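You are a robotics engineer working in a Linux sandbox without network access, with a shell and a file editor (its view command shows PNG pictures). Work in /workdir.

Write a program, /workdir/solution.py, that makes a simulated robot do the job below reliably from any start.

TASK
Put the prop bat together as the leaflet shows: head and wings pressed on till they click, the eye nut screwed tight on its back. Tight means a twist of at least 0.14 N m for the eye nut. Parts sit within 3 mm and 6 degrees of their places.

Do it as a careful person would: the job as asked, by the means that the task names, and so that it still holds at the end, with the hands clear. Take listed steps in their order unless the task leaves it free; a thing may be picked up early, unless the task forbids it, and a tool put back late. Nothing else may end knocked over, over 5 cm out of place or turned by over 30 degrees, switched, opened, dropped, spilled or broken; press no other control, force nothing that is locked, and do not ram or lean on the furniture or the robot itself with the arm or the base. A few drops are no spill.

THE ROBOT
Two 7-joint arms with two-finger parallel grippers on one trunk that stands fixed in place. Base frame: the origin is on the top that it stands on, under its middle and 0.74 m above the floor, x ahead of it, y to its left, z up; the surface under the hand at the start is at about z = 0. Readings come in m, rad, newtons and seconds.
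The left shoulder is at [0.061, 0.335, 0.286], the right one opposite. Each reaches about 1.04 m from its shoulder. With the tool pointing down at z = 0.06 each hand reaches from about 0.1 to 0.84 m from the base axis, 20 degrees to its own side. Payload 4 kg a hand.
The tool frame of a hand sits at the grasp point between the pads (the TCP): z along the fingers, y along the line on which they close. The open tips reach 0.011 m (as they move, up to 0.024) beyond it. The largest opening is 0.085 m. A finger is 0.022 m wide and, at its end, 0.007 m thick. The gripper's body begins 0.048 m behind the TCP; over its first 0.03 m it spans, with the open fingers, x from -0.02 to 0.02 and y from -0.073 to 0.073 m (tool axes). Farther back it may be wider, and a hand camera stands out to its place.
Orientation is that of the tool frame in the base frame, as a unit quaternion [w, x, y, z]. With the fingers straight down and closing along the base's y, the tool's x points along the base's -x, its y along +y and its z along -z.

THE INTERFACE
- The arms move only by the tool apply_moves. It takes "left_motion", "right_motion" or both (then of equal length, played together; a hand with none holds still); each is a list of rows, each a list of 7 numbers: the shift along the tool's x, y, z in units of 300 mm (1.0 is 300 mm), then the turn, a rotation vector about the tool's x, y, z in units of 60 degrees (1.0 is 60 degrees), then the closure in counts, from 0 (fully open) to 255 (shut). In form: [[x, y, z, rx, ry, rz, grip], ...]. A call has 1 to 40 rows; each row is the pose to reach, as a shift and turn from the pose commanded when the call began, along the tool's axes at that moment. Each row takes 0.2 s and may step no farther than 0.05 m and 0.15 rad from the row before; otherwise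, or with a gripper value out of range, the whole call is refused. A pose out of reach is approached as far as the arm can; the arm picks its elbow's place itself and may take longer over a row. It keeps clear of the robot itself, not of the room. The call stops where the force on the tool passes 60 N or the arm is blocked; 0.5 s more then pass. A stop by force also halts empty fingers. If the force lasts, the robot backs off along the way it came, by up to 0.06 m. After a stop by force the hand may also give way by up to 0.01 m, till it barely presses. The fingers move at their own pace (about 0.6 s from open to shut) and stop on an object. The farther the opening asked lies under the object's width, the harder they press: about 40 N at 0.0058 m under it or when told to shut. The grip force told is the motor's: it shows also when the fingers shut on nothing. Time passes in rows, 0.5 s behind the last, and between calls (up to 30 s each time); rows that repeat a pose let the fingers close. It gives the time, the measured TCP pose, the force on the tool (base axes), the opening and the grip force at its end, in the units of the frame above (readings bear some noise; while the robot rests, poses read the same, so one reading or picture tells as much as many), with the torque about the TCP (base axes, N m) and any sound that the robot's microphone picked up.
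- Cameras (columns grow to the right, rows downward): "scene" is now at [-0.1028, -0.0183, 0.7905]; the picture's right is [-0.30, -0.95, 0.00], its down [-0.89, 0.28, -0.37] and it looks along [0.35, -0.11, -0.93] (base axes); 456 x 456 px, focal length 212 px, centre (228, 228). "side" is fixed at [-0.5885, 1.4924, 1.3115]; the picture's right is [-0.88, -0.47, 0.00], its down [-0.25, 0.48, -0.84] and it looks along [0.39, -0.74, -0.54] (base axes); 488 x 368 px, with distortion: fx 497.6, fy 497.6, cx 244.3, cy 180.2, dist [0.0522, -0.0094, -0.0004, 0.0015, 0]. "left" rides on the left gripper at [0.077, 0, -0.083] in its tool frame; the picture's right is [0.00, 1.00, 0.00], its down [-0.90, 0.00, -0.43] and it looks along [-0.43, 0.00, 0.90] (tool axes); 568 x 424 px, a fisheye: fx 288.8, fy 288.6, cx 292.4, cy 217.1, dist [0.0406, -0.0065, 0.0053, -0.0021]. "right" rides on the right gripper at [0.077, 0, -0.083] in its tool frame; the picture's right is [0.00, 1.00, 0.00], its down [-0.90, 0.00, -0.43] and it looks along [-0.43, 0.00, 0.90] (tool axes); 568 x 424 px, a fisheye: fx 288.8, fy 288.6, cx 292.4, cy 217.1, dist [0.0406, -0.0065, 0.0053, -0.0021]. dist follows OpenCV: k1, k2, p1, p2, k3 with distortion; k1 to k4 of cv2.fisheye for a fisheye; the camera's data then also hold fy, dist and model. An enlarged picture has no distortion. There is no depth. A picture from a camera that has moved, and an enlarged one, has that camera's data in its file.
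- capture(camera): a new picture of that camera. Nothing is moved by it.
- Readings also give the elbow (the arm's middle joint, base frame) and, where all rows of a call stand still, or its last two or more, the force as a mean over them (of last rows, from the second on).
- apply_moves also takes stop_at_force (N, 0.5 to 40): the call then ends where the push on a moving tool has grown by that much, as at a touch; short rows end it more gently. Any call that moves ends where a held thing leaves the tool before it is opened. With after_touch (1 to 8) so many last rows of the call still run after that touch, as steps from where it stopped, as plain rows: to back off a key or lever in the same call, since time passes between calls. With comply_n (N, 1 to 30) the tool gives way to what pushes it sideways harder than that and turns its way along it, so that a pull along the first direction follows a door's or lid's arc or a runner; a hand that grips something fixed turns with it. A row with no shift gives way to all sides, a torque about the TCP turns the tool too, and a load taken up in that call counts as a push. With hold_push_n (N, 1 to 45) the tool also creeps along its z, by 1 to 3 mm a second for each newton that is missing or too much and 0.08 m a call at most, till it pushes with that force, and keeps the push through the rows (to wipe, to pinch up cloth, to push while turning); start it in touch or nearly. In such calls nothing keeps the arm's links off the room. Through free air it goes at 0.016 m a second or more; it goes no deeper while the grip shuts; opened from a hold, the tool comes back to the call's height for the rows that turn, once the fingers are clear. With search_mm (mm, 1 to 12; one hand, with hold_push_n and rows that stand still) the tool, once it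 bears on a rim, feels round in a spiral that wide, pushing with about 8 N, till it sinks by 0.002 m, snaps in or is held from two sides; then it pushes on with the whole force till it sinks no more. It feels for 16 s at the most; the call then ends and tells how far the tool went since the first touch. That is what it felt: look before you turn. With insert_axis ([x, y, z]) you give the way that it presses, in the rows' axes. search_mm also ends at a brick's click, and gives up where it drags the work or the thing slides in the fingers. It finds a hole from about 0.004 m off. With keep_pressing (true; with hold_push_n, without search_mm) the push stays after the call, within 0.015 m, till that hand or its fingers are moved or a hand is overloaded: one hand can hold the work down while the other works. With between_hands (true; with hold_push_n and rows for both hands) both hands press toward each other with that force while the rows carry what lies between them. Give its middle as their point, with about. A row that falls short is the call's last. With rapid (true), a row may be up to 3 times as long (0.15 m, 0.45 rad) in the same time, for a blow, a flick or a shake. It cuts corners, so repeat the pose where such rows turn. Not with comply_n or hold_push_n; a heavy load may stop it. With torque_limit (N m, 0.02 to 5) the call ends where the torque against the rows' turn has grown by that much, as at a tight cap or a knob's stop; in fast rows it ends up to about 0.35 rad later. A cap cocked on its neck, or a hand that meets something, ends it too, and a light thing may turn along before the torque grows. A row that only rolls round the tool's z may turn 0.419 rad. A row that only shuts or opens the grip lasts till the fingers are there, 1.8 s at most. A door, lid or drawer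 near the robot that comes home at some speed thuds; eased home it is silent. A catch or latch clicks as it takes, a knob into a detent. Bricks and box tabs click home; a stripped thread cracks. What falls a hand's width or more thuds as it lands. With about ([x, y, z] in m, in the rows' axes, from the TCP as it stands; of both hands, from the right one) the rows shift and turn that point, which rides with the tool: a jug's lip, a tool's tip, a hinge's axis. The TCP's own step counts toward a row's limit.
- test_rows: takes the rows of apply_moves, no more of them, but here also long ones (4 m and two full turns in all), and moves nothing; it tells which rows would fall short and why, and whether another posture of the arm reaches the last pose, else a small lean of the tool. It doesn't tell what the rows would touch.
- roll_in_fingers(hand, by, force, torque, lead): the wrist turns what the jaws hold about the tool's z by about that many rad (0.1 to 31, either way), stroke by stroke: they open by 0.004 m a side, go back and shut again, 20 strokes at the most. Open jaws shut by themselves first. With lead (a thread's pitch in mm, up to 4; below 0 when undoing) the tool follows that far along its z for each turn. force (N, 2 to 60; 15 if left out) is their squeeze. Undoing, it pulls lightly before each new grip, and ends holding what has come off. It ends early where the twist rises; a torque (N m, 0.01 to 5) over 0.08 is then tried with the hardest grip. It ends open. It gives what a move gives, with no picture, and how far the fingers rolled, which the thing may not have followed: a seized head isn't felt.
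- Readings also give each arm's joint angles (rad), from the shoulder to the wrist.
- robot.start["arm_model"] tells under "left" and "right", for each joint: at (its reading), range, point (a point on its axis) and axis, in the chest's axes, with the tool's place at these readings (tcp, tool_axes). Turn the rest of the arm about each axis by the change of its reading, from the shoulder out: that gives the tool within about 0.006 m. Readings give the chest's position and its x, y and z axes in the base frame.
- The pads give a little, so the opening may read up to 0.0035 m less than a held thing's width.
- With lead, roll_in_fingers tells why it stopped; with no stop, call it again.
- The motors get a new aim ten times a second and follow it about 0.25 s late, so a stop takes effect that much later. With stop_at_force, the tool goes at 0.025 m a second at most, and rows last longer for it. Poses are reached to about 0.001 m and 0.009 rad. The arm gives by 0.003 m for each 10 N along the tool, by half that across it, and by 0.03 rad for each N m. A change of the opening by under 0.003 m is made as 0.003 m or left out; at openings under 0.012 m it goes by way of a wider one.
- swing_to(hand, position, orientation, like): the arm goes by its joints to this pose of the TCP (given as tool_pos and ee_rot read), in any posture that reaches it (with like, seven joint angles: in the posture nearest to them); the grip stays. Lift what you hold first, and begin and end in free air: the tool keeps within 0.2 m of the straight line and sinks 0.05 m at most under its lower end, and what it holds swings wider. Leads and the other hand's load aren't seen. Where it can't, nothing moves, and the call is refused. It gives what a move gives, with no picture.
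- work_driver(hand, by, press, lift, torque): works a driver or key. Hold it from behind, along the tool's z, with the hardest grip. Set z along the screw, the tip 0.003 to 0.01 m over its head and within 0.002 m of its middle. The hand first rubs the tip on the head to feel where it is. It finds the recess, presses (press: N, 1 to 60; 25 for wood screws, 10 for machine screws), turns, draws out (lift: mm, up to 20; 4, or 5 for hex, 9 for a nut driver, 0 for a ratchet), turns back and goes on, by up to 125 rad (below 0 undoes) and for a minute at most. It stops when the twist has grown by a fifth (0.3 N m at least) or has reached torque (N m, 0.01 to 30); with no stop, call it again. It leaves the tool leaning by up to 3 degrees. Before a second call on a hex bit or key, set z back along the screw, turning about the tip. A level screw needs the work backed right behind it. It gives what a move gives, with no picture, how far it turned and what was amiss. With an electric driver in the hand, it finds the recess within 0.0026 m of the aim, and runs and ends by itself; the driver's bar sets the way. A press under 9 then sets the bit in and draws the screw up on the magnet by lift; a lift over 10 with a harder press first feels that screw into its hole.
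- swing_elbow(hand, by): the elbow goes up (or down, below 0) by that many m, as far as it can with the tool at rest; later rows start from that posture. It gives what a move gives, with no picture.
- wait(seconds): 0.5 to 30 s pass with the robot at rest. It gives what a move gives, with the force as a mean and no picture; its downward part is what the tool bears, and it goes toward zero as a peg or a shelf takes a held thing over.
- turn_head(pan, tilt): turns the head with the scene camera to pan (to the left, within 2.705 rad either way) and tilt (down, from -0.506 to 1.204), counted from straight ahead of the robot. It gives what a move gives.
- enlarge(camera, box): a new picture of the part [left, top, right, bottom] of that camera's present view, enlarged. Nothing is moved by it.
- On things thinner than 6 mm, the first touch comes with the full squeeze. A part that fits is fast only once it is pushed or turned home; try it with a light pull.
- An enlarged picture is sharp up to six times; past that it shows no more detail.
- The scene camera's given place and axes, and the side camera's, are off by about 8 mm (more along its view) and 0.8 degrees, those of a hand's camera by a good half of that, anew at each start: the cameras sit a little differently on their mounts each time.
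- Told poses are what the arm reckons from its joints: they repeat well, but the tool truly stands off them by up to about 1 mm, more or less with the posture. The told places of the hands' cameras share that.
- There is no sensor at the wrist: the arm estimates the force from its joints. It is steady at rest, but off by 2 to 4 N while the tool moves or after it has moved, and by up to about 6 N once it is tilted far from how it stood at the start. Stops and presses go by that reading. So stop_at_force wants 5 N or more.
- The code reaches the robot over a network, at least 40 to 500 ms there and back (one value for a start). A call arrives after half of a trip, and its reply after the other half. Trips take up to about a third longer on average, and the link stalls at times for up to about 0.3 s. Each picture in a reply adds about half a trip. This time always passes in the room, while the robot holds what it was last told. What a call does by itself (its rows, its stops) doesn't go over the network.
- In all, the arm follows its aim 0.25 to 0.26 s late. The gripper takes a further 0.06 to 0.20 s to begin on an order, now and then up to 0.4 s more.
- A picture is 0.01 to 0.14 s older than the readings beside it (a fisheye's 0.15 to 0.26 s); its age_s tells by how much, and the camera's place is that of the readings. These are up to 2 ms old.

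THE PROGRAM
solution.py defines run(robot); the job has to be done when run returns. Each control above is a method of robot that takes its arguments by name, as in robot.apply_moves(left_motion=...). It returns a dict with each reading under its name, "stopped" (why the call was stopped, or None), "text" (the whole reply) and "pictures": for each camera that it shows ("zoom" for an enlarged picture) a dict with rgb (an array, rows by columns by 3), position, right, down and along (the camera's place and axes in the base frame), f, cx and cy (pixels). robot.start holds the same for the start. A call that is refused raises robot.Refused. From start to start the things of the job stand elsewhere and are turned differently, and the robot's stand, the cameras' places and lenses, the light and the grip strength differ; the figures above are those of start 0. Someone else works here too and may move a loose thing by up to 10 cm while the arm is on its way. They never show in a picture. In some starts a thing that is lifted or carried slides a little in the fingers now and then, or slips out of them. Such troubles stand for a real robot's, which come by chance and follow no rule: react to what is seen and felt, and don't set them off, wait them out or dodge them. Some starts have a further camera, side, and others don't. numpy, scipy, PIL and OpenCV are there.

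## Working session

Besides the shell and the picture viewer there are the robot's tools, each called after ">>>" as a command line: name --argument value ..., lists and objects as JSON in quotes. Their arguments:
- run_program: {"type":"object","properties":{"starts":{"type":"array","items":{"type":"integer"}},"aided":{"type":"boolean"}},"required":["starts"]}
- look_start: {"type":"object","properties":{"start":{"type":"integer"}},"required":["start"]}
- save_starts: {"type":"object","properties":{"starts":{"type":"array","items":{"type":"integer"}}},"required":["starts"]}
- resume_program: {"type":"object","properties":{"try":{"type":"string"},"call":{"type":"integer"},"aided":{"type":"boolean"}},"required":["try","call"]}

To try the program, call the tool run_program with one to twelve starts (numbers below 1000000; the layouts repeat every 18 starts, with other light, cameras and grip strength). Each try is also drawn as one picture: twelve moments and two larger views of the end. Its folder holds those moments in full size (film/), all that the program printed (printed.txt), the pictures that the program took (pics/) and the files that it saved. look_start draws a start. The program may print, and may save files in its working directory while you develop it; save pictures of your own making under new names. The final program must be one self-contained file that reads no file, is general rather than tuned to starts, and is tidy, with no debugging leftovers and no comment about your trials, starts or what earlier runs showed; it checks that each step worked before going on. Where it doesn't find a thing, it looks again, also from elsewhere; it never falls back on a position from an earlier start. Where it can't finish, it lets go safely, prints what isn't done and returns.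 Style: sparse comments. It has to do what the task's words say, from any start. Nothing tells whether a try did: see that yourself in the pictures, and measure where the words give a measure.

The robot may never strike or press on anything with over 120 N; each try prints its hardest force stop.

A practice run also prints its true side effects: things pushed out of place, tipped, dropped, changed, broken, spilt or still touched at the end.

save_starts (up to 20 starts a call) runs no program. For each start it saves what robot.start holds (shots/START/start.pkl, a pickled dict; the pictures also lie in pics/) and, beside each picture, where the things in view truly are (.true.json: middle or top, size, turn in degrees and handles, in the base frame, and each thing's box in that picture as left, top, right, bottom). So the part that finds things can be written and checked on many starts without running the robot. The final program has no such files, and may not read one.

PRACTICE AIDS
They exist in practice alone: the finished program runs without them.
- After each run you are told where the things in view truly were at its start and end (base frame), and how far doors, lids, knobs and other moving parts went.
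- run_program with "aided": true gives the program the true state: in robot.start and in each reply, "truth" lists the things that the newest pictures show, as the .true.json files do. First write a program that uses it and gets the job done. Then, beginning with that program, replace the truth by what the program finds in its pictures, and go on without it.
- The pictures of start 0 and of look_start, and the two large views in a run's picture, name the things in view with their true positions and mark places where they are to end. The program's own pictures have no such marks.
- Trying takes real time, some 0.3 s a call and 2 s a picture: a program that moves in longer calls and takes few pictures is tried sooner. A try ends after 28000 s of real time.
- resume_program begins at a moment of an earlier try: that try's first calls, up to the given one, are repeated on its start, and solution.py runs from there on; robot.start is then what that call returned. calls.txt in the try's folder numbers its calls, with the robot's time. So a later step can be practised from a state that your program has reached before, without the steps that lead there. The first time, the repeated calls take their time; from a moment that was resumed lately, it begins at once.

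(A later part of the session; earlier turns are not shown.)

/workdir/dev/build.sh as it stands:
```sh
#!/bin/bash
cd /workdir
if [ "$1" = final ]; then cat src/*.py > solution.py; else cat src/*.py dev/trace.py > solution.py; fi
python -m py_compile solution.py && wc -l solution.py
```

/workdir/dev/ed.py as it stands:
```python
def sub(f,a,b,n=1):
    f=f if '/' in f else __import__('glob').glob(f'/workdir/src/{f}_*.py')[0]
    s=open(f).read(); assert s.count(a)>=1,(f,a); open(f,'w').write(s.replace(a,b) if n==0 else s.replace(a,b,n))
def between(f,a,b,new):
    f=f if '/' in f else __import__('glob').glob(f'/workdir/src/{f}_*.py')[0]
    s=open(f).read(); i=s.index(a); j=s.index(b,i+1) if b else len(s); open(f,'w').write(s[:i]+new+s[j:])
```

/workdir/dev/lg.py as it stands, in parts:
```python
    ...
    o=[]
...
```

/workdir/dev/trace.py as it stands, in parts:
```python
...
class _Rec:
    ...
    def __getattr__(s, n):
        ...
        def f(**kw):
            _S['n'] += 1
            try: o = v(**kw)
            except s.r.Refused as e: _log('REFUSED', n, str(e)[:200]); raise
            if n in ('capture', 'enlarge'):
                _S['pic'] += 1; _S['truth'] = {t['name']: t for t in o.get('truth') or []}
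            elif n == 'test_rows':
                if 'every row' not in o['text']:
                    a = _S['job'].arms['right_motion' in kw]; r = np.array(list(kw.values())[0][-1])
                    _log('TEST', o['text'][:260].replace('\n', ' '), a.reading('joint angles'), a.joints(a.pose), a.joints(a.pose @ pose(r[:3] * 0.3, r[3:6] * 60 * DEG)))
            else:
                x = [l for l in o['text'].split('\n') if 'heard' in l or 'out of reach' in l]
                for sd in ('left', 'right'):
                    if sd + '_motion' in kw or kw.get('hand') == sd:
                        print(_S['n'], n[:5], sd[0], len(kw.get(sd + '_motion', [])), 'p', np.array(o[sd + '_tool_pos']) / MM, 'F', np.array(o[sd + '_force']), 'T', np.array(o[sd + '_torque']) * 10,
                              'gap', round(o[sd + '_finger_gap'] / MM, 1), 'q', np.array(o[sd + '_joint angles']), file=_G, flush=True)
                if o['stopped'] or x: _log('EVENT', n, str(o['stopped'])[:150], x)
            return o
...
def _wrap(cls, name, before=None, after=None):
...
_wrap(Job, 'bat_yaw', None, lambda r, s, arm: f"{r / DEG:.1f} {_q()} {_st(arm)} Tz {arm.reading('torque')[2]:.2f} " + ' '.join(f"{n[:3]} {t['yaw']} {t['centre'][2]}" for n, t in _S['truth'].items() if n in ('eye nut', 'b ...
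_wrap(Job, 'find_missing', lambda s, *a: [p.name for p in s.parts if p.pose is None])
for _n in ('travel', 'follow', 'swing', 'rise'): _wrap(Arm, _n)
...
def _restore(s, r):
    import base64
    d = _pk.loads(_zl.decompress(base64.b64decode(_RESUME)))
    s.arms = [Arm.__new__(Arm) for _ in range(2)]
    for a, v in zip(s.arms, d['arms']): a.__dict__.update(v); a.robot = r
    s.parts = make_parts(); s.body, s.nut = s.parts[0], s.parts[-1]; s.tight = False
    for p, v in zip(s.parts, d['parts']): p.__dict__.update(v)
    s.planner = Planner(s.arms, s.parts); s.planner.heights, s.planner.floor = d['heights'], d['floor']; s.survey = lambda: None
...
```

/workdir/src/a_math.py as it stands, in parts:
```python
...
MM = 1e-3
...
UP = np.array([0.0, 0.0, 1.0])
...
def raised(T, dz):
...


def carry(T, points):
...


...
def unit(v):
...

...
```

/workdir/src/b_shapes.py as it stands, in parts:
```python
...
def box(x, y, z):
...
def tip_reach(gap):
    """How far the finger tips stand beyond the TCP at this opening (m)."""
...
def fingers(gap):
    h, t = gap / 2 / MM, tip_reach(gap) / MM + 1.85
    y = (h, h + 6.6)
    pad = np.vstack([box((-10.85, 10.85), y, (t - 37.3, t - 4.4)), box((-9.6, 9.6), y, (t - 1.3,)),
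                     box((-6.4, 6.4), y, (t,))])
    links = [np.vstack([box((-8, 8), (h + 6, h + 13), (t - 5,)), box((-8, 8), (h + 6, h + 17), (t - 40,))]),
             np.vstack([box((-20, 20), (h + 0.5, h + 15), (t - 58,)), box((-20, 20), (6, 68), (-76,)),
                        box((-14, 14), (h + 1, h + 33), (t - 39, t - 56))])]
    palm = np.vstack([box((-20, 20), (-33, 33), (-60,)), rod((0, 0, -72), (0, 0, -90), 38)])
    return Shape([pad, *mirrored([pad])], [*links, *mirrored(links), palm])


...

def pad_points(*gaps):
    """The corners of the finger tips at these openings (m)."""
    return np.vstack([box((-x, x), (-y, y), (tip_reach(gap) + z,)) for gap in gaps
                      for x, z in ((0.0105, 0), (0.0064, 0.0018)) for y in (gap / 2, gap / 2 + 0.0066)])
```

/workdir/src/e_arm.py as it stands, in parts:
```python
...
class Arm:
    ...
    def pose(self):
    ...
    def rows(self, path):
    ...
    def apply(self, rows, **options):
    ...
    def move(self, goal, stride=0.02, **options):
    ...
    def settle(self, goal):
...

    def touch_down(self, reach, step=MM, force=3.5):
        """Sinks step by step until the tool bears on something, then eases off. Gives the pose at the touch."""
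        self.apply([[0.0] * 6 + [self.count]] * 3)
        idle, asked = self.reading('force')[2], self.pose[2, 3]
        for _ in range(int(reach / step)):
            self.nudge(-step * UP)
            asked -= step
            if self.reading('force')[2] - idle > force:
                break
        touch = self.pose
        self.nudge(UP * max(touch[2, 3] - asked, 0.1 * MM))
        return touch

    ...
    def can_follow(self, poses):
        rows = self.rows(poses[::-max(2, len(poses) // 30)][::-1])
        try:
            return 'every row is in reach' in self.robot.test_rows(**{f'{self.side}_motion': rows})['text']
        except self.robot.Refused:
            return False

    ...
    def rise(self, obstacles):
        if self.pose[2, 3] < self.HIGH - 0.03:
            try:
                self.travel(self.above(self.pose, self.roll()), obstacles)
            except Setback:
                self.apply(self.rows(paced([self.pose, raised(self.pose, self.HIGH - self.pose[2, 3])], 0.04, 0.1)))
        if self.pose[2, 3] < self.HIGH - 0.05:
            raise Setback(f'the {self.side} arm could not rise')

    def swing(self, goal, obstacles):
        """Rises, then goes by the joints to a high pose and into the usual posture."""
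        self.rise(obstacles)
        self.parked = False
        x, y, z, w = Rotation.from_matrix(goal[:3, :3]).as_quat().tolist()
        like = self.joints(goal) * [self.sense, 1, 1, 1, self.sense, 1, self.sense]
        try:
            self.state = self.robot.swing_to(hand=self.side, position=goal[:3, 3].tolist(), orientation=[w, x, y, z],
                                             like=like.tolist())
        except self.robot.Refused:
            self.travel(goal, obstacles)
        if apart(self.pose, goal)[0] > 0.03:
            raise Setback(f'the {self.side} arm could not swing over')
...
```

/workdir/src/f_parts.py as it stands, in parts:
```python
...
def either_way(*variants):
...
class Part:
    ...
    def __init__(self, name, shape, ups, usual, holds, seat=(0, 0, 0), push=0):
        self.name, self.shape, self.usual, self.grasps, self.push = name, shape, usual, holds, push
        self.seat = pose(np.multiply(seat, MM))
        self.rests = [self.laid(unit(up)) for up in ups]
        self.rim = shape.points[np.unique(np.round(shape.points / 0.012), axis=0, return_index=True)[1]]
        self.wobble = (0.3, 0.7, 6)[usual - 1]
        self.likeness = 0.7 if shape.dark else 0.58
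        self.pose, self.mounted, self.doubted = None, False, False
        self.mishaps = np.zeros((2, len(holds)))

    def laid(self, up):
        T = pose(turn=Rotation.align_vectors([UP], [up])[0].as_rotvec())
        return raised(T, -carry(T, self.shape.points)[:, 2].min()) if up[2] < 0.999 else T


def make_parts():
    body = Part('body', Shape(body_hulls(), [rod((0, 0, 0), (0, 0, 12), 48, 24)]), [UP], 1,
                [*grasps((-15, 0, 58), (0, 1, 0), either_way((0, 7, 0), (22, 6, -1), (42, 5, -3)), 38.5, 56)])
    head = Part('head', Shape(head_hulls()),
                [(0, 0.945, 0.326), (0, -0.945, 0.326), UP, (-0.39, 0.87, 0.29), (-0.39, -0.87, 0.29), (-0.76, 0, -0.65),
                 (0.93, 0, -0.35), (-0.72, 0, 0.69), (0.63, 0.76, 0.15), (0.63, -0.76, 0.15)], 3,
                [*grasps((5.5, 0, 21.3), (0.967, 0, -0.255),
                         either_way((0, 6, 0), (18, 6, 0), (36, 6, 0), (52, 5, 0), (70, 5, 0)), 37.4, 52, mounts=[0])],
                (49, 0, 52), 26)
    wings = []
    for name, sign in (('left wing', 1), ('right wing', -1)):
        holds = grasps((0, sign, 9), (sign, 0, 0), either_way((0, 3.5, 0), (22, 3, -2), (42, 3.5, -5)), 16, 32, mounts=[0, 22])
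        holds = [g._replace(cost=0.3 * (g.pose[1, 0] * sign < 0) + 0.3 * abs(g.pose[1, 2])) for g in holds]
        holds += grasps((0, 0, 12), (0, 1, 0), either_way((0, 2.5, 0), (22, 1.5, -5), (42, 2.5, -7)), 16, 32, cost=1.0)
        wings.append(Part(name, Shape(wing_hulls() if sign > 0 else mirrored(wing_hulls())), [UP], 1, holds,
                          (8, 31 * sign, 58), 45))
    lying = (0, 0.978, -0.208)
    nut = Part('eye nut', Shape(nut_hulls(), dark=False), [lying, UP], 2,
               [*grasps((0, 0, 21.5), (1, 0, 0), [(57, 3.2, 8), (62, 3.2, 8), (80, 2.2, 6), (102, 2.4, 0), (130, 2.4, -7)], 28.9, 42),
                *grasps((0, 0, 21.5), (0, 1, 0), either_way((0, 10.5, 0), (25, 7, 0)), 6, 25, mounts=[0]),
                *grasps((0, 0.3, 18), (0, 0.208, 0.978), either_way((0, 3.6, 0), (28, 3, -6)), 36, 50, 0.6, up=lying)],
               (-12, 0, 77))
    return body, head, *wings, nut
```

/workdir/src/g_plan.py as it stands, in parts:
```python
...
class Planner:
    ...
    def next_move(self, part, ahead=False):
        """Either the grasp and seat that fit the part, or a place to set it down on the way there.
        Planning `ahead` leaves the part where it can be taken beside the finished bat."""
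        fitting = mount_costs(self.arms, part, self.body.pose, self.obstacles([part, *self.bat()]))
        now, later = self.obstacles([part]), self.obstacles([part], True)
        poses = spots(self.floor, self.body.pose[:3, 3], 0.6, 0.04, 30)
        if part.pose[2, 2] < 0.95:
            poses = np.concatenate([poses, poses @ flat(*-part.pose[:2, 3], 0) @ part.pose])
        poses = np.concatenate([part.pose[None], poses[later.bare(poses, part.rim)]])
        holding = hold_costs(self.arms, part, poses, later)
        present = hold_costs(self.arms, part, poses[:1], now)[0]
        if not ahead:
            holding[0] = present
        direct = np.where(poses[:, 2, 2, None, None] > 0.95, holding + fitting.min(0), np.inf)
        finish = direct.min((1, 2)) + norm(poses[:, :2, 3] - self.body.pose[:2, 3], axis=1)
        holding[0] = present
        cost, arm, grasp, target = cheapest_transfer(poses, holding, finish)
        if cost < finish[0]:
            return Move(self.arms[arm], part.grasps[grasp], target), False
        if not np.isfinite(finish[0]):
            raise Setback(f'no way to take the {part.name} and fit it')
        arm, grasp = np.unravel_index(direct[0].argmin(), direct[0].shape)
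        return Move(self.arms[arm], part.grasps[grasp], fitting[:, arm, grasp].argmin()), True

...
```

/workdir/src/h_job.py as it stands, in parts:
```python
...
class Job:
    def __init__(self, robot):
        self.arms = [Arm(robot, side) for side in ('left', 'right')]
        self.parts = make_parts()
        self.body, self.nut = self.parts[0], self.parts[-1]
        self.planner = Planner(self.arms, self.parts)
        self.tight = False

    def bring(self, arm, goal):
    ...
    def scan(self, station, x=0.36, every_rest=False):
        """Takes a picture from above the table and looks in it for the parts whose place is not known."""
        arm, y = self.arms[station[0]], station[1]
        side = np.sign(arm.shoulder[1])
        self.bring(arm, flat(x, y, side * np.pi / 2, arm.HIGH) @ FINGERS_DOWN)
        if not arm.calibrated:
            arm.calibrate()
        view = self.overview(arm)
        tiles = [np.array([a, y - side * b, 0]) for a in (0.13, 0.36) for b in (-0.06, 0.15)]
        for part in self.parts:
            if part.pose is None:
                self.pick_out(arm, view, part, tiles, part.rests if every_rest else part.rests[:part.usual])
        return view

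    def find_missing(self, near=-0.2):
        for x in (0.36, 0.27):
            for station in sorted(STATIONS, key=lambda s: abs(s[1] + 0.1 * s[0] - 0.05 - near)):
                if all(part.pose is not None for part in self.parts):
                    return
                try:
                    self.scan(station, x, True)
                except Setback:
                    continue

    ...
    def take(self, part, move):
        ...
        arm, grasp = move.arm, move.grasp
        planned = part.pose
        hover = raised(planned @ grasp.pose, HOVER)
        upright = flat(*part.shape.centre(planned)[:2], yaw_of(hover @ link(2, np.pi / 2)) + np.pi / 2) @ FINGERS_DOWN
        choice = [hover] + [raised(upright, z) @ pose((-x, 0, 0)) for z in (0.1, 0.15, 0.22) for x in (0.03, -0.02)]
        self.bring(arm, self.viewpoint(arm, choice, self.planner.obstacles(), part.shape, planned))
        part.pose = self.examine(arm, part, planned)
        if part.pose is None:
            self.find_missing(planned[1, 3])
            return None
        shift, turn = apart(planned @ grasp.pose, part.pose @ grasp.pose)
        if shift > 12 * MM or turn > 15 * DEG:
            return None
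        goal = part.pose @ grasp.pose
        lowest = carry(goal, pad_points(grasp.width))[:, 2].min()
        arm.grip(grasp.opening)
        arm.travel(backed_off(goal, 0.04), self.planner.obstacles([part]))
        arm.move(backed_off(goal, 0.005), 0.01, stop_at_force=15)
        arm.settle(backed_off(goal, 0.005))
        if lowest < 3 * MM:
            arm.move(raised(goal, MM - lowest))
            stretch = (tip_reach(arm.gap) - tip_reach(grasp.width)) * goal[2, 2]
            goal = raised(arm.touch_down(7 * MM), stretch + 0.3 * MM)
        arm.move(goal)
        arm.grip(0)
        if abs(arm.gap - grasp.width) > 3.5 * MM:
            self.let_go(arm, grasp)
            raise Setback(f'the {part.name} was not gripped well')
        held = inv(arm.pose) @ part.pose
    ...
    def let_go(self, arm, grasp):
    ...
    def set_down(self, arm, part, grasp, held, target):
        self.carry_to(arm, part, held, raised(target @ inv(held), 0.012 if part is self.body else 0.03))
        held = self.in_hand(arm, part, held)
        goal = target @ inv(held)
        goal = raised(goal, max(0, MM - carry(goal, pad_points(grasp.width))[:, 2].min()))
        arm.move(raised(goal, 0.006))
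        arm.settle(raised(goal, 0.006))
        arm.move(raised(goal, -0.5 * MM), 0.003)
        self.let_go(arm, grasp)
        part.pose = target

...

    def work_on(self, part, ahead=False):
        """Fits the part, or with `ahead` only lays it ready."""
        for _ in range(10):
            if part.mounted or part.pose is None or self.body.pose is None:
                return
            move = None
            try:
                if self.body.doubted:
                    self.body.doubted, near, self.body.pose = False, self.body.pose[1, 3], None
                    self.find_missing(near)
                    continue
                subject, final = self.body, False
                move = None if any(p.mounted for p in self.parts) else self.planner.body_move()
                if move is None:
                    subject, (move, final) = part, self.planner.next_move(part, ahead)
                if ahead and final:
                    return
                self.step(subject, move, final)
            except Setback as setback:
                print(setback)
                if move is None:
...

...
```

```bash
cd /workdir; for s in 1 3; do echo "## $s"; sed -n '/step /,$p' runs/021_start$s/trace.txt | grep -v 'nudge -> \|line_up\|snap' | cut -c1-330 | sed 's/  */ /g; s/(1 is at the shoulder)//; s/hand would fall short//; s/another posture of the arm reaches the last pose/other/; s/row [0-9, ]* (/(/' | grep -v "wing\|gap 15.9" ; done; grep -A12 "step eye nut" runs/021_start1/trace.txt | head -30
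```

```text
## 1
 50 step head right g5 > [350. -60. 0.] y30 t0
 57 examine -> head [334. -85.7 6.7] y25 t71 pic 21 q 0.99/1.00 err [ 0.6 0.4 -1.3] yaw 0.0 tilt 71.0/71
 74 touch_down -> pads at -0.1
 77 take -> z 26.7 F [ 0.2 -1.6 2.3] gap 37.4 g 29 off [-0.4 -0. -0.3] [-0.4 -0.1 0.3] q3 -0.1
 81 in_hand -> pic 22 q 1.00/0.76 moved [-1.4 -0.1 0.6] [-1.7 0.4 0.4] err [ 0.1 -1.3 -0.5] yaw -0.3 tilt 1.0/1 gap 37.4
 89 step eye nut left g7 > [ 470. -140. 9.9] y-88 t102
 98 examine -> eye nut [ 443.1 -126.2 8.2] y-87 t102 pic 23 q 0.63/1.00 0.85/1.00 err [-0.2 -0. -1.6] yaw -0.3 tilt 101.6/102
 116 touch_down -> pads at -1.9
 119 take -> z 24.0 F [-0.3 -0.4 -0.9] gap 28.9 g 29 off [ 0.5 0. -1.1] [0.2 0.3 0.1] q3 -0.0
 123 in_hand -> pic 24 q 0.92/0.79 moved [-0.5 0.1 0.7] [-0.2 -1.7 0. ] err [ 0.1 -0.2 -2.2] yaw 0.2 tilt 103.7/102 gap 28.9
 132 step eye nut left g1 > [ 430. -140. 0.] y120 t0
 140 examine -> eye nut [ 472.1 -138.9 8.2] y-87 t102 pic 25 q 0.74/1.00 0.83/1.00 0.85/1.00 0.86/1.00 0.85/1.00 err [ 1.9 -0. -1.8] yaw 0.2 tilt 102.5/102
 153 touch_down -> pads at 0.4
 156 take -> z 25.4 F [-0.3 -0.4 0.7] gap 28.9 g 29 off [ 1.3 -0. 1.3] [-0. 0.3 -0.2] q3 0.3
 158 TEST left : (row 17: joint 7 at its end ; short by 0.001 m and 0.96 rad; other) [1.4 0.9 0.3 1.7 1.1 0.6 0.8] [-1.2 0.9 0. 1.7 -1.3 0.8 -0.7] [-1.4 1.2 0. 1.1 -0.9 1.4 2.3]
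 160 TEST left : (row 17: joint 7 at its end ; short by 0.001 m and 0.96 rad; other) [1.4 0.9 0.3 1.7 1.1 0.6 0.8] [-1.2 0.9 0. 1.7 -1.3 0.8 -0.7] [-1.4 1.2 0. 1.1 -0.9 1.4 2.3]
 160 SETBACK in travel the left arm found no way
 163 in_hand -> pic 26 q 0.98/0.77 moved [-0.3 0.6 -0.4] [ 2.8 0.7 -2.4] err [ 2. -0.3 -1.7] yaw -0.1 tilt 101.6/101 gap 28.9
 172 SETBACK in next_move no way to take the eye nut and fit it
 172 step head right g0 seat 0
 181 examine -> head [348.9 -58.8 -0.5] y29 t0 pic 27 q 1.00/1.00 err [-0.4 0.9 -0.9] yaw -0.7 tilt 0.4/0
 193 take -> z 37.3 F [-0.3 0.9 0.3] gap 37.4 g 29 off [0. 0. 0.4] [ 0.2 0.3 -0. ] q3 -0.0
 197 in_hand -> pic 28 q 0.99/0.79 moved [-0.7 0.1 0.5] [-0. 0.1 -0.2] err [ 0.4 -0.4 -1.6] yaw -0.4 tilt 0.2/1 gap 37.4
 241 touch_down -> pads at -1.9
 255 scan (1, -0.2)
 263 take -> None
 326 take -> z 29.6 F [-0.5 -1.5 -0.2] gap 16.3 g 29 off [0.6 0. 0.5] [ 0.1 -0.2 0.3] q3 0.0
 348 SETBACK in next_move no way to take the eye nut and fit it
## 3
 53 step head right g7 > [350. -20. 0.] y30 t0
 60 examine -> head [187.8 232. 6. ] y-60 t70 pic 22 q 0.98/1.00 err [-0.7 -1.2 -1.4] yaw -0.1 tilt 69.8/71
 76 touch_down -> pads at -0.1
 79 take -> z 27.9 F [-0.1 -1.3 -1.6] gap 37.3 g 36 off [-1.1 -0. -2.1] [-0.3 0.3 0.1] q3 0.1
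 85 in_hand -> pic 23 q 1.00/0.66 moved [-0.3 -0.2 -0.7] [ 5.3 -1.2 6.5] err [ 0. -1.8 -1.1] yaw -0.3 tilt 8.3/9 gap 36.3
 94 step eye nut left g6 > [ 390. -100. 9.9] y178 t103
 103 examine -> eye nut [396.1 -86.2 9.4] y87 t103 pic 24 q 0.78/1.00 0.80/1.00 0.81/1.00 0.80/1.00 0.79/1.00 err [-0.7 -0.1 -1. ] yaw 0.3 tilt 103.4/102
 122 touch_down -> pads at -1.9
 125 take -> z 24.0 F [ 1.1 0.7 -0.5] gap 28.8 g 36 off [-0.5 0. -1.6] [ 0.1 0.3 -0.3] q3 -0.0
 129 in_hand -> pic 25 q 1.00/0.77 moved [-1.2 0. 1. ] [-0.5 -1.4 -0. ] err [ 0.1 0. -1.5] yaw 0.1 tilt 101.4/101 gap 28.8
 135 step eye nut right g3 > [430. 20. 0.] y30 t0
 144 examine -> eye nut [ 390.4 -100.3 8.8] y178 t102 pic 26 q 0.59/1.00 0.64/1.00 0.71/1.00 0.71/1.00 0.72/1.00 0.82/1.00 0.38/1.00 err [ 0.2 -0. -1.1] yaw -0.1 tilt 101.8/102
 159 touch_down -> pads at 0.2
 162 take -> z 26.0 F [ 0.9 -0.2 -0.4] gap 28.8 g 36 off [0.6 0. 0.6] [-0.4 0. -0.2] q3 0.1
 167 in_hand -> pic 27 q 0.85/0.69 moved [ 0.2 -0.6 0.7] [-3.7 6. 1.6] err [ 0.9 -1.3 0.1] yaw 1.8 tilt 5.8/1 gap 28.8
 176 step head left g1 seat 0
 185 examine -> head None pic 28 q 0.00/1.00 0.03/0.75 0.07/0.99 0.12/1.00 guess err [-39.4 66.6 -0.3] yaw 8.0 tilt 0.0/0
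 185 find_missing ['head']
 185 scan (0, 0.05)
 192 examine -> head [388.9 -88.4 -0.3] y21 t1 pic 30 q 1.00/1.00 err [-2. 0.9 -0.6] yaw -0.9 tilt 0.9/0
 192 take -> None
 192 step head left g1 seat 0
 198 examine -> head [390.5 -89.5 -1.4] y22 t0 pic 31 q 1.00/1.00 err [-0.5 -0.3 -1.7] yaw 0.1 tilt 0.4/0
 210 take -> z 35.7 F [-0.2 2.1 2.4] gap 37.3 g 36 off [ 0.2 0. -0.4] [ 0.1 0. -0.5] q3 -0.1
 215 in_hand -> pic 32 q 1.00/0.78 moved [-0.1 0.1 0.2] [-0. -0.4 -0.1] err [ 0.6 -0. -1.9] yaw -0.2 tilt 1.1/1 gap 37.3
 254 take -> z 29.8 F [-0.3 -0.5 3.4] gap 16.1 g 35 off [-0.1 0. 0.6] [ 0.1 -0.2 0.1] q3 -0.0
 258 in_hand -> pic 35 q 0.95/0.74 moved [-1.1 0. 1.2] [-0.1 -3.6 0.7] err [-1.2 -1.6 -1.3] yaw -1.3 tilt 3.5/4 gap 16.1
 299 take -> z 28.9 F [ 0.5 -0.2 1.2] gap 16.1 g 36 off [-0. 0. -0.4] [ 0.3 -0.4 -0.4] q3 0.0
 301 TEST left : (row 19: the arm would meet the robot's body; short by 0.001 m and 1.082 rad; other) [ 0.8 0.6 0. 2.1 -0. 0.5 -1.6] [-0.8 0.6 0. 2.1 -0. 0.5 1.7] [-1.3 0.4 0. 1.9 -0. 0.8 -2.5]
 303 TEST left : (row 19: the arm would meet the robot's body; short by 0.001 m and 1.082 rad; other) [ 0.8 0.6 0. 2.1 -0. 0.5 -1.6] [-0.8 0.6 0. 2.1 -0. 0.5 1.7] [-1.3 0.4 0. 1.9 -0. 0.8 -2.5]
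 303 SETBACK in travel the left arm found no way
 306 in_hand -> pic 38 q 0.95/0.69 moved [-0.4 0. 1.4] [-0.3 0.8 -0. ] err [-0.7 0.6 -1.4] yaw -0.2 tilt 0.7/0 gap 16.1
 334 take -> z 28.8 F [-1. -1. -0.6] gap 16.1 g 36 off [ 0.5 0. -0.6] [ 0.1 -0.5 -0. ] q3 -0.0
 338 in_hand -> pic 40 q 0.97/0.76 moved [-1.1 0. 1.6] [-0.2 -2.6 -0.6] err [-0. -0. -1.3] yaw 0.2 tilt 2.6/4 gap 16.1
 356 step eye nut left g10 seat 0
 365 examine -> eye nut [426.4 23.3 -0.5] y28 t1 pic 42 q 0.78/1.00 0.81/1.00 0.78/1.00 0.79/1.00 0.84/1.00 err [-0.8 0.2 0.2] yaw -0.3 tilt 0.8/0
 377 take -> z 34.7 F [-0.3 1.8 0.5] gap 6.0 g 35 off [-0.6 0. -0. ] [-0.3 -0.3 0.4] q3 -0.0
 379 TEST left : (row 16: joint 6, 7 at its end ; short by 0.001 m and 0.436 rad; other) [ 0.7 0.7 -0. 1.7 0. 0.7 1.9] [-0.7 0.7 0. 1.7 -0. 0.7 -1.9] [-1.2 0.5 0. 1.7 -0. 1. 2.1]
 381 TEST left : (row 16: joint 6, 7 at its end ; short by 0.001 m and 0.436 rad; other) [ 0.7 0.7 -0. 1.7 0. 0.7 1.9] [-0.7 0.7 0. 1.7 -0. 0.7 -1.9] [-1.2 0.5 0. 1.7 -0. 1. 2.1]
 381 SETBACK in travel the left arm found no way
 384 in_hand -> pic 43 q 1.00/0.15 moved [ 0.2 -0. 0.2] [ 0.4 -0.2 -0.1] err [-1.1 -0.8 -0.2] yaw -0.2 tilt 1.2/0 gap 6.0
 390 step eye nut left g10 seat 0
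 398 examine -> eye nut [425.9 23.8 -1. ] y28 t1 pic 44 q 0.70/1.00 0.72/1.00 0.69/1.00 0.70/1.00 0.80/1.00 err [-0.3 -0.4 -0.3] yaw 0.1 tilt 0.8/0
 406 take -> z 33.9 F [-1.4 1. 3.1] gap 6.0 g 35 off [-0. -0. -0.4] [ 0.3 -0.3 0.4] q3 -0.0
 408 TEST left : (row 16: joint 6, 7 at its end ; short by 0.001 m and 0.436 rad; other) [ 0.7 0.7 -0. 1.7 0. 0.7 1.9] [-0.7 0.7 0. 1.7 -0. 0.7 -1.9] [-1.2 0.5 0. 1.7 -0. 1. 2.1]
 410 TEST left : (row 16: joint 6, 7 at its end ; short by 0.001 m and 0.436 rad; other) [ 0.7 0.7 -0. 1.7 0. 0.7 1.9] [-0.7 0.7 0. 1.7 -0. 0.7 -1.9] [-1.2 0.5 0. 1.7 -0. 1. 2.1]
 410 SETBACK in travel the left arm found no way
 413 in_hand -> pic 45 q 1.00/0.19 moved [-0.2 0.3 0. ] [ 0.7 2.1 -0.8] err [-0.5 0.3 -0.8] yaw -0.1 tilt 1.4/1 gap 6.0
 420 step eye nut right g10 seat 3
 429 examine -> eye nut [426.1 23.7 -1.3] y28 t1 pic 46 q 0.68/1.00 0.70/1.00 0.72/1.00 0.69/1.00 0.77/1.00 err [-0.1 -0.5 -0.6] yaw -0.2 tilt 0.9/0
 438 take -> z 34.2 F [ 0.3 -1.3 -0.1] gap 6.0 g 35 off [0.3 0. 0.3] [ 0.3 -0.2 0.2] q3 -0.1
 441 EVENT apply_moves stopped in (right hand): the held thing left the tool; the commanded pose is now the measured one []
 441 SETBACK in follow the right arm was held up
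 444 step eye nut left g13 > [390. -20. 0.] y30 t0
 453 examine -> eye nut None pic 47 q 0.00/1.00 0.00/1.00 0.00/1.00 guess err [87.9 -0.5 11.4] yaw -26.2 tilt 0.9/102
 453 find_missing ['eye nut']
 453 scan (0, 0.05)
 460 examine -> eye nut [352.8 15.4 9.8] y-126 t101 pic 49 q 0.84/1.00 0.69/1.00 0.43/1.00 0.70/1.00 0.72/1.00 err [-0.1 2. 0.1] yaw -179.7 tilt 101.4/102
 460 take -> None
 460 step eye nut right g1 > [390. 20. 0.] y30 t0
 467 examine -> eye nut [353.3 14.3 9. ] y-126 t102 pic 50 q 0.71/1.00 0.71/1.00 0.74/1.00 0.71/1.00 0.73/1.00 0.81/1.00 0.38/1.00 err [ 0.5 0.9 -0.9] yaw -179.9 tilt 102.2/102
 482 touch_down -> pads at 0.3
 485 take -> z 25.2 F [-0.2 -1.6 -2.4] gap 28.8 g 36 off [0.4 0. 0.5] [ 0. 0.3 -0.2] q3 0.1
 487 TEST right : (row 17: joint 6, 7 at its end ; short by 0.001 m and 0.524 rad; other) [1.5 0.9 0.1 1.7 0.7 1.1 0.6] [1.4 0.9 0. 1.7 0.8 1.1 0.6] [ 1.3 1.2 0. 1.1 0.7 1.6 -2.6]
 489 TEST right : (row 17: joint 6, 7 at its end ; short by 0.001 m and 0.524 rad; other) [1.5 0.9 0.1 1.7 0.7 1.1 0.6] [1.4 0.9 0. 1.7 0.8 1.1 0.6] [ 1.3 1.2 0. 1.1 0.7 1.6 -2.6]
 489 SETBACK in travel the right arm found no way
 492 in_hand -> pic 51 q 0.88/0.64 moved [-0.2 0.6 0.5] [ 3.2 5.5 -0.4] err [ 0.5 0. -2.3] yaw 179.3 tilt 96.8/101 gap 28.8
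 499 step eye nut right g3 > [390. 20. 0.] y30 t0
 507 examine -> eye nut [353.7 14.3 8.4] y-124 t102 pic 52 q 0.71/1.00 0.73/1.00 0.80/1.00 0.85/1.00 err [ 0.5 0.4 -1.5] yaw -179.2 tilt 102.2/102
 522 touch_down -> pads at 0.4
 525 take -> z 26.5 F [ 0.5 -1.1 -2.3] gap 28.8 g 35 off [ 0.9 -0. 1.7] [ 0. 0.4 -0.2] q3 0.1
 527 TEST right : (row 17: joint 6, 7 at its end ; short by 0.001 m and 0.611 rad; other) [1.4 0.9 0.1 1.7 0.7 1. 0.7] [1.3 0.9 0. 1.7 0.8 1.1 0.7] [ 1.3 1.3 0. 1. 0.7 1.7 -2.6]
 529 TEST right : (row 17: joint 6, 7 at its end ; short by 0.001 m and 0.611 rad; other) [1.4 0.9 0.1 1.7 0.7 1. 0.7] [1.3 0.9 0. 1.7 0.8 1.1 0.7] [ 1.3 1.3 0. 1. 0.7 1.7 -2.6]
 529 SETBACK in travel the right arm found no way
 532 in_hand -> pic 53 q 1.00/0.79 moved [-1. 0.4 0.2] [ 2.7 1.1 -2. ] err [ 1. -0.3 -1.7] yaw 179.7 tilt 101.1/101 gap 28.8
 541 SETBACK in next_move no way to take the eye nut and fit it
  89  step eye nut left g7 > [ 470.  -140.     9.9] y-88 t102
  98    examine -> eye nut [ 443.1 -126.2    8.2] y-87 t102 pic 23 q 0.63/1.00 0.85/1.00 err [-0.2 -0.  -1.6] yaw -0.3 tilt 101.6/102
 110     nudge -> [-0. -0. -1.] z 25.3 F [-0.6 -0.1  0.3] gap 42.5 g 0
 111     nudge -> [-0. -0. -1.] z 24.2 F [-0.1  0.1 -0.4] gap 42.5 g 0
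 112     nudge -> [-0. -0. -1.] z 23.2 F [-0.4  0.1 -0.1] gap 42.5 g 0
 113     nudge -> [-0. -0. -1.] z 22.2 F [-0.3 -0.4  0. ] gap 42.5 g 0
 114     nudge -> [-0. -0. -1.] z 22.2 F [-0.9  0.3  2.2] gap 42.5 g 0
 115     nudge -> [-0. -0. -1.] z 22.1 F [-1.4  0.9  4.1] gap 42.5 g 0
 116     nudge -> [0.  0.  1.7] z 22.2 F [-0.4 -0.1  0.5] gap 42.5 g 0
 116    touch_down -> pads at -1.9
 119   take -> z 24.0 F [-0.3 -0.4 -0.9] gap 28.9 g 29 off [ 0.5  0.  -1.1] [0.2 0.3 0.1] q3 -0.0
 123   in_hand -> pic 24 q 0.92/0.79 moved [-0.5  0.1  0.7] [-0.2 -1.7  0. ] err [ 0.1 -0.2 -2.2] yaw 0.2 tilt 103.7/102 gap 28.9
 132  step eye nut left g1 > [ 430. -140.    0.] y120 t0
 140    examine -> eye nut [ 472.1 -138.9    8.2] y-87 t102 pic 25 q 0.74/1.00 0.83/1.00 0.85/1.00 0.86/1.00 0.85/1.00 err [ 1.9 -0.  -1.8] yaw 0.2 tilt 102.5/102
 149     nudge -> [-0. -0. -1.] z 24.8 F [-0.8  0.7 -0.1] gap 41.4 g 0
 150     nudge -> [-0. -0. -1.] z 24.4 F [-0.7  0.2  1.2] gap 41.4 g 0
 151     nudge -> [-0. -0. -1.] z 24.3 F [-0.7  0.2  2.8] gap 42.2 g 0
 152     nudge -> [-0. -0. -1.] z 24.1 F [-1.1  0.6  4.4] gap 42.2 g 0
 153     nudge -> [0.  0.  1.9] z 24.2 F [-0.4  0.4  1.1] gap 42.2 g 0
 153    touch_down -> pads at 0.4
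 156   take -> z 25.4 F [-0.3 -0.4  0.7] gap 28.9 g 29 off [ 1.3 -0.   1.3] [-0.   0.3 -0.2] q3 0.3
 158    TEST left hand would fall short: row 17, 18 (row 17: joint 7 at its end (1 is at the shoulder); short by 0.001 m and 0.96 rad; another posture of the arm reaches the last pose) [1.4 0.9 0.3 1.7 1.1 0.6 0.8] [-1.2  0.9  0.   1.7 -1.3  0.8 -0.7] [-1.4  1.2  0.   1.1 -0.9  1.4  2.3]
 159    EVENT swing_elbow None ['left hand out of reach, approached as far as the arm can: row 1']
 160    TEST left hand would fall short: row 17, 18 (row 17: joint 7 at its end (1 is at the shoulder); short by 0.001 m and 0.96 rad; another posture of the arm reaches the last pose) [1.4 0.9 0.3 1.7 1.1 0.6 0.8] [-1.2  0.9  0.   1.7 -1.3  0.8 -0.7] [-1.4  1.2  0.   1.1 -0.9  1.4  2.3]
 160   SETBACK in travel the left arm found no way
```

```bash
cd /workdir/dev; python - <<'E'
from ed import *
between('b','def pad_points(*gaps):',None,'''def pad_points(*gaps):
    """The corners of the finger tips at these openings (m)."""
    return np.vstack([box((-0.011, 0.011), (-y, y), (tip_reach(gap),)) for gap in gaps for y in (gap / 2, gap / 2 + 0.007)])
''')
sub('b',"tip_reach(gap) / MM + 1.85","tip_reach(gap) / MM + 0.4")
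sub('e','''        rows = self.rows(poses[::-max(2, len(poses) // 30)][::-1])
        try:
            return 'every row is in reach' in self.robot.test_rows(**{f'{self.side}_motion': rows})['text']''','''        rows = np.array(self.rows(poses[::-max(2, len(poses) // 30)][::-1]))
        for before, turn in zip(rows[:, 3:6], rows[1:, 3:6]):
            other_way = turn - 6 * turn / (norm(turn) + 1e-9)
            if norm(other_way - before) < norm(turn - before):
                turn[:] = other_way
        try:
            return 'every row is in reach' in self.robot.test_rows(**{f'{self.side}_motion': rows.tolist()})['text']''')
sub('f','''    def laid(self, up):
        T = pose(turn=Rotation.align_vectors([UP], [up])[0].as_rotvec())
        return raised(T, -carry(T, self.shape.points)[:, 2].min()) if up[2] < 0.999 else T
''','''    def laid(self, T):
        """The pose raised or lowered till the part just lies on the table."""
        return raised(T, -carry(T, self.shape.points)[:, 2].min() if T[2, 2] < 0.99 else -T[2, 3])
''')
sub('f',"[self.laid(unit(up)) for up in ups]","[self.laid(pose(turn=Rotation.align_vectors([UP], [up])[0].as_rotvec())) for up in ups]")
sub('g',"        poses = np.concatenate([part.pose[None], poses[later","        poses = np.concatenate([part.laid(part.pose)[None], poses[later")
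sub('g',"@ part.pose])","@ part.laid(part.pose)])")
sub('h',"if lowest < 3 * MM:","if lowest < 1.5 * MM:")
sub('h',"arm.move(raised(goal, MM - lowest))","arm.move(raised(goal, 0.5 * MM - lowest))")
sub('f',"(80, 2.2, 6), (102, 2.4, 0), (130, 2.4, -7)","(80, 2.8, 6), (102, 4.6, 0), (130, 2.8, -7)")
sub('f',"either_way((0, 3.6, 0), (28, 3, -6))","either_way((0, 5, 0), (28, 3, -6))")
E
python - <<'E'
from ns import *
for p in make_parts()[1:]:
    for r in p.rests[:p.usual]:
        print(p.name,' '.join(f"{k}:{carry(r@g.pose,pad_points(g.width,g.opening))[:,2].min()/MM:.1f}" for k,g in enumerate(p.grasps) if k%2==0 and (r@g.pose)[2,2]<-0.4 and abs((r@g.pose)[2,1])<.45))
E
./build.sh
```

```text
head 2:0.9 4:2.0 6:4.9 8:8.0
head 10:0.9 12:2.0 14:4.9 16:8.0
head 0:8.9 2:5.9 4:3.7 6:2.8 10:5.9 12:3.7 14:2.8
left wing 0:5.5 2:2.8 4:2.4 6:2.8 8:2.4 10:9.5 12:8.4 14:7.5 16:8.4 18:7.5
right wing 0:5.5 2:2.8 4:2.4 6:2.8 8:2.4 10:9.5 12:8.4 14:7.5 16:8.4 18:7.5
eye nut 0:1.0 2:1.0 4:1.0 6:0.8 8:1.1 16:1.4 18:1.4 20:1.4
eye nut 0:3.8 2:3.2 10:11.0 12:10.5 14:10.5
1396 solution.py
```

```bash
cd /workdir/dev; python - <<'E'
from ed import *
between('h','''        except Setback:
            if not part.mounted and abs(arm.gap''','''    def work_on(''','''        except Setback:
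            self.empty_hand(arm, part, grasp, held, source)
            raise

    def empty_hand(self, arm, part, grasp, held, source):
        """After a setback: what the hand still holds goes back to where it came from."""
        arm.wait()
        if not part.mounted and arm.gap > 3 * MM:
            try:
                return self.set_down(arm, part, grasp, held, source)
            except Setback:
                arm.wait()
        if not part.mounted:
            part.pose, self.near = None, arm.pose[1, 3]
        self.let_go(arm, grasp)

''')
sub('e',"        self.apply([[0.0] * 6 + [self.count]] * 3)\n        idle","        self.wait()\n        idle")
sub('e',"    def touch_down(","""    def wait(self):
        self.apply([[0.0] * 6 + [self.count]] * 3)

    def touch_down(""")
sub('h',"        self.tight = False\n","        self.tight, self.near = False, -0.2\n")
sub('h',"    def find_missing(self, near=-0.2):","    def find_missing(self):")
sub('h',"- 0.05 - near))","- 0.05 - self.near))")
sub('h',"            self.find_missing(planned[1, 3])\n","            self.near = planned[1, 3]\n")
sub('h',"for a in (0.13, 0.36) for b","for a in (0.13, 0.36, 0.55)[:2 + every_rest] for b")
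between('h','''            if part.mounted or part.pose is None or self.body.pose is None:''','''                subject, final = self.body, False''','''            if self.body.doubted:
                self.body.doubted, self.near, self.body.pose = False, self.body.pose[1, 3], None
            self.find_missing()
            if part.mounted or part.pose is None or self.body.pose is None:
                return
            move = None
            try:
''')
sub('h',"        arm.move(raised(goal, 0.006))\n        arm.settle(raised(goal, 0.006))\n        arm.move(raised(goal, -0.5 * MM), 0.003)\n",
"""        try:
            arm.move(raised(goal, 0.006), stop_at_force=12)
            arm.settle(raised(goal, 0.006))
            arm.move(raised(goal, -0.5 * MM), 0.003)
        except Setback as setback:
            print(setback)
""")
sub('/workdir/dev/trace.py',"s.tight = False","s.tight = False; s.near = -0.2")
sub('/workdir/dev/trace.py',"_wrap(Job, 'find_missing', lambda s, *a: [p.name for p in s.parts if p.pose is None])","")
sub('/workdir/dev/trace.py',"str(o['stopped'])[:150], x)","str(o['stopped'])[:150], x, [round(o[k + '_finger_gap'] / MM, 1) for k in ('left', 'right')])")
E
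./build.sh
```

```text
1410 solution.py
```

>>> run_program --starts '[1,3,5,7]' --aided true

```text
start 1: the program ran to its end; ended at 498 s after 298 calls; force stops 0; side effects: none; picture: runs/022_start1/film.png
truly, at the start (base frame, m): bat body middle [0.272, 0.119, 0.042], turned 90.0 degrees; bat head middle [0.348, -0.105, 0.016], turned 25.0 degrees; left bat wing middle [0.191, -0.168, 0.008], turned 129.0 degrees; right bat wing middle [0.361, -0.257, 0.008], turned 91.0 degrees; eye nut middle [0.425, -0.127, 0.006], turned -87.0 degrees; bat leaflet middle [0.605, 0.06, 0.133], turned -89.0 degrees; small headstone middle [0.33, 0.315, 0.044], turned -90.0 degrees
truly, at the end (base frame, m): bat body middle [0.269, 0.121, 0.042], turned 87.0 degrees; bat head middle [0.272, 0.177, 0.077], turned 87.0 degrees; left bat wing middle [0.175, 0.13, 0.066], turned 88.0 degrees; right bat wing middle [0.364, 0.121, 0.066], turned 87.0 degrees; eye nut middle [0.269, 0.111, 0.101], turned -59.0 degrees; finial middle [0.267, 0.287, 0.024], turned 90.0 degrees; finial middle [0.211, 0.287, 0.024], turned 90.0 degrees; small headstone middle [0.33, 0.315, 0.044], turned -90.0 degrees; finial middle [0.267, 0.345, 0.024], turned 90.0 degrees; finial middle [0.211, 0.345, 0.024], turned 90.0 degrees; tall picket middle [0.278, 0.753, 0.089], turned -90.0 degrees; tall picket middle [0.278, 0.697, 0.089], turned -90.0 degrees; short picket middle [0.222, 0.753, 0.074], turned -90.0 degrees; short picket middle [0.222, 0.697, 0.074], turned -90.0 degrees; bat leaflet middle [0.605, 0.06, 0.133], turned -89.0 degrees; fence cross rail middle [0.33, 0.52, 0.006], turned -90.0 degrees
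Stopped: row 1 steps farther than a row can; nothing moved
Not done: eye nut

start 3: the program ran to its end; ended at 593 s after 417 calls; force stops 0; side effects: none; picture: runs/022_start3/film.png
truly, at the start (base frame, m): bat body middle [0.233, -0.095, 0.042], turned -126.0 degrees; bat head middle [0.171, 0.217, 0.016], turned -60.0 degrees; left bat wing middle [0.268, -0.287, 0.008], turned 166.0 degrees; right bat wing middle [0.366, 0.088, 0.008], turned 136.0 degrees; eye nut middle [0.415, -0.087, 0.006], turned 87.0 degrees; bat leaflet middle [0.596, -0.071, 0.133], turned -86.0 degrees; small headstone middle [0.33, 0.315, 0.044], turned -90.0 degrees; finial middle [0.267, 0.287, 0.024], turned 90.0 degrees
truly, at the end (base frame, m): bat body middle [0.232, -0.093, 0.042], turned -144.0 degrees; bat head middle [0.187, -0.126, 0.077], turned -145.0 degrees; left bat wing middle [0.283, -0.172, 0.066], turned -144.0 degrees; right bat wing middle [0.174, -0.019, 0.066], turned -145.0 degrees; eye nut middle [0.241, -0.087, 0.099], turned -81.0 degrees; tall picket middle [0.278, 0.697, 0.089], turned -90.0 degrees; bat leaflet middle [0.596, -0.071, 0.133], turned -86.0 degrees; finial middle [0.211, 0.287, 0.024], turned 90.0 degrees; finial middle [0.267, 0.287, 0.024], turned 90.0 degrees; small headstone middle [0.33, 0.315, 0.044], turned -90.0 degrees; finial middle [0.211, 0.345, 0.024], turned 90.0 degrees; finial middle [0.267, 0.345, 0.024], turned 90.0 degrees
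the left arm was held up
Stopped: row 1 steps farther than a row can; nothing moved
Not done: eye nut

start 5: the program ran to its end; ended at 344 s after 195 calls; force stops 0; side effects: none; picture: runs/022_start5/film.png
truly, at the start (base frame, m): bat body middle [0.393, -0.239, 0.042], turned -21.0 degrees; bat head middle [0.245, 0.061, 0.016], turned 92.0 degrees; left bat wing middle [0.133, -0.138, 0.008], turned 108.0 degrees; right bat wing middle [0.123, 0.114, 0.008], turned 2.0 degrees; eye nut middle [0.404, -0.044, 0.006], turned -89.0 degrees; bat leaflet middle [0.597, -0.042, 0.133], turned -91.0 degrees; small headstone middle [0.33, 0.315, 0.044], turned -90.0 degrees
truly, at the end (base frame, m): bat body middle [0.369, -0.239, 0.042], turned -20.0 degrees; bat head middle [0.388, -0.178, 0.018], turned 111.0 degrees; left bat wing middle [0.133, -0.138, 0.008], turned 108.0 degrees; right bat wing middle [0.123, 0.114, 0.008], turned 2.0 degrees; eye nut middle [0.389, 0.021, 0.018], turned 30.0 degrees; tall picket middle [0.278, 0.697, 0.089], turned -90.0 degrees; short picket middle [0.222, 0.697, 0.074], turned -90.0 degrees
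the right arm was held up
no way to take the head and fit it
Not done: head, left wing, right wing, eye nut

start 7: the program ran to its end; ended at 785 s after 568 calls; force stops 0; side effects: none; picture: runs/022_start7/film.png
truly, at the start (base frame, m): bat body middle [0.351, -0.086, 0.042], turned -83.0 degrees; bat head middle [0.372, 0.059, 0.016], turned 174.0 degrees; left bat wing middle [0.186, -0.155, 0.008], turned -180.0 degrees; right bat wing middle [0.348, 0.193, 0.008], turned 92.0 degrees; eye nut middle [0.301, 0.077, 0.006], turned 175.0 degrees; small headstone middle [0.33, 0.315, 0.044], turned -90.0 degrees; bat leaflet middle [0.578, 0.067, 0.133], turned -87.0 degrees; finial middle [0.267, 0.287, 0.024], turned 90.0 degrees; finial middle [0.267, 0.345, 0.024], turned 90.0 degrees; finial middle [0.211, 0.287, 0.024], turned 90.0 degrees; finial middle [0.211, 0.345, 0.024], turned 90.0 degrees; fence leaflet middle [0.613, 0.52, 0.133], turned -90.0 degrees; fence cross rail middle [0.33, 0.52, 0.006], turned -90.0 degrees
truly, at the end (base frame, m): bat body middle [0.347, -0.114, 0.042], turned -144.0 degrees; bat head middle [0.302, -0.148, 0.077], turned -144.0 degrees; left bat wing middle [0.399, -0.194, 0.066], turned -144.0 degrees; right bat wing middle [0.287, -0.041, 0.066], turned -144.0 degrees; eye nut middle [0.355, -0.108, 0.096], turned 30.0 degrees; tall picket middle [0.278, 0.753, 0.089], turned -90.0 degrees; tall picket middle [0.278, 0.697, 0.089], turned -90.0 degrees; short picket middle [0.222, 0.753, 0.074], turned -90.0 degrees; short picket middle [0.222, 0.697, 0.074], turned -90.0 degrees
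the left wing was not gripped well
The bat is assembled.
```

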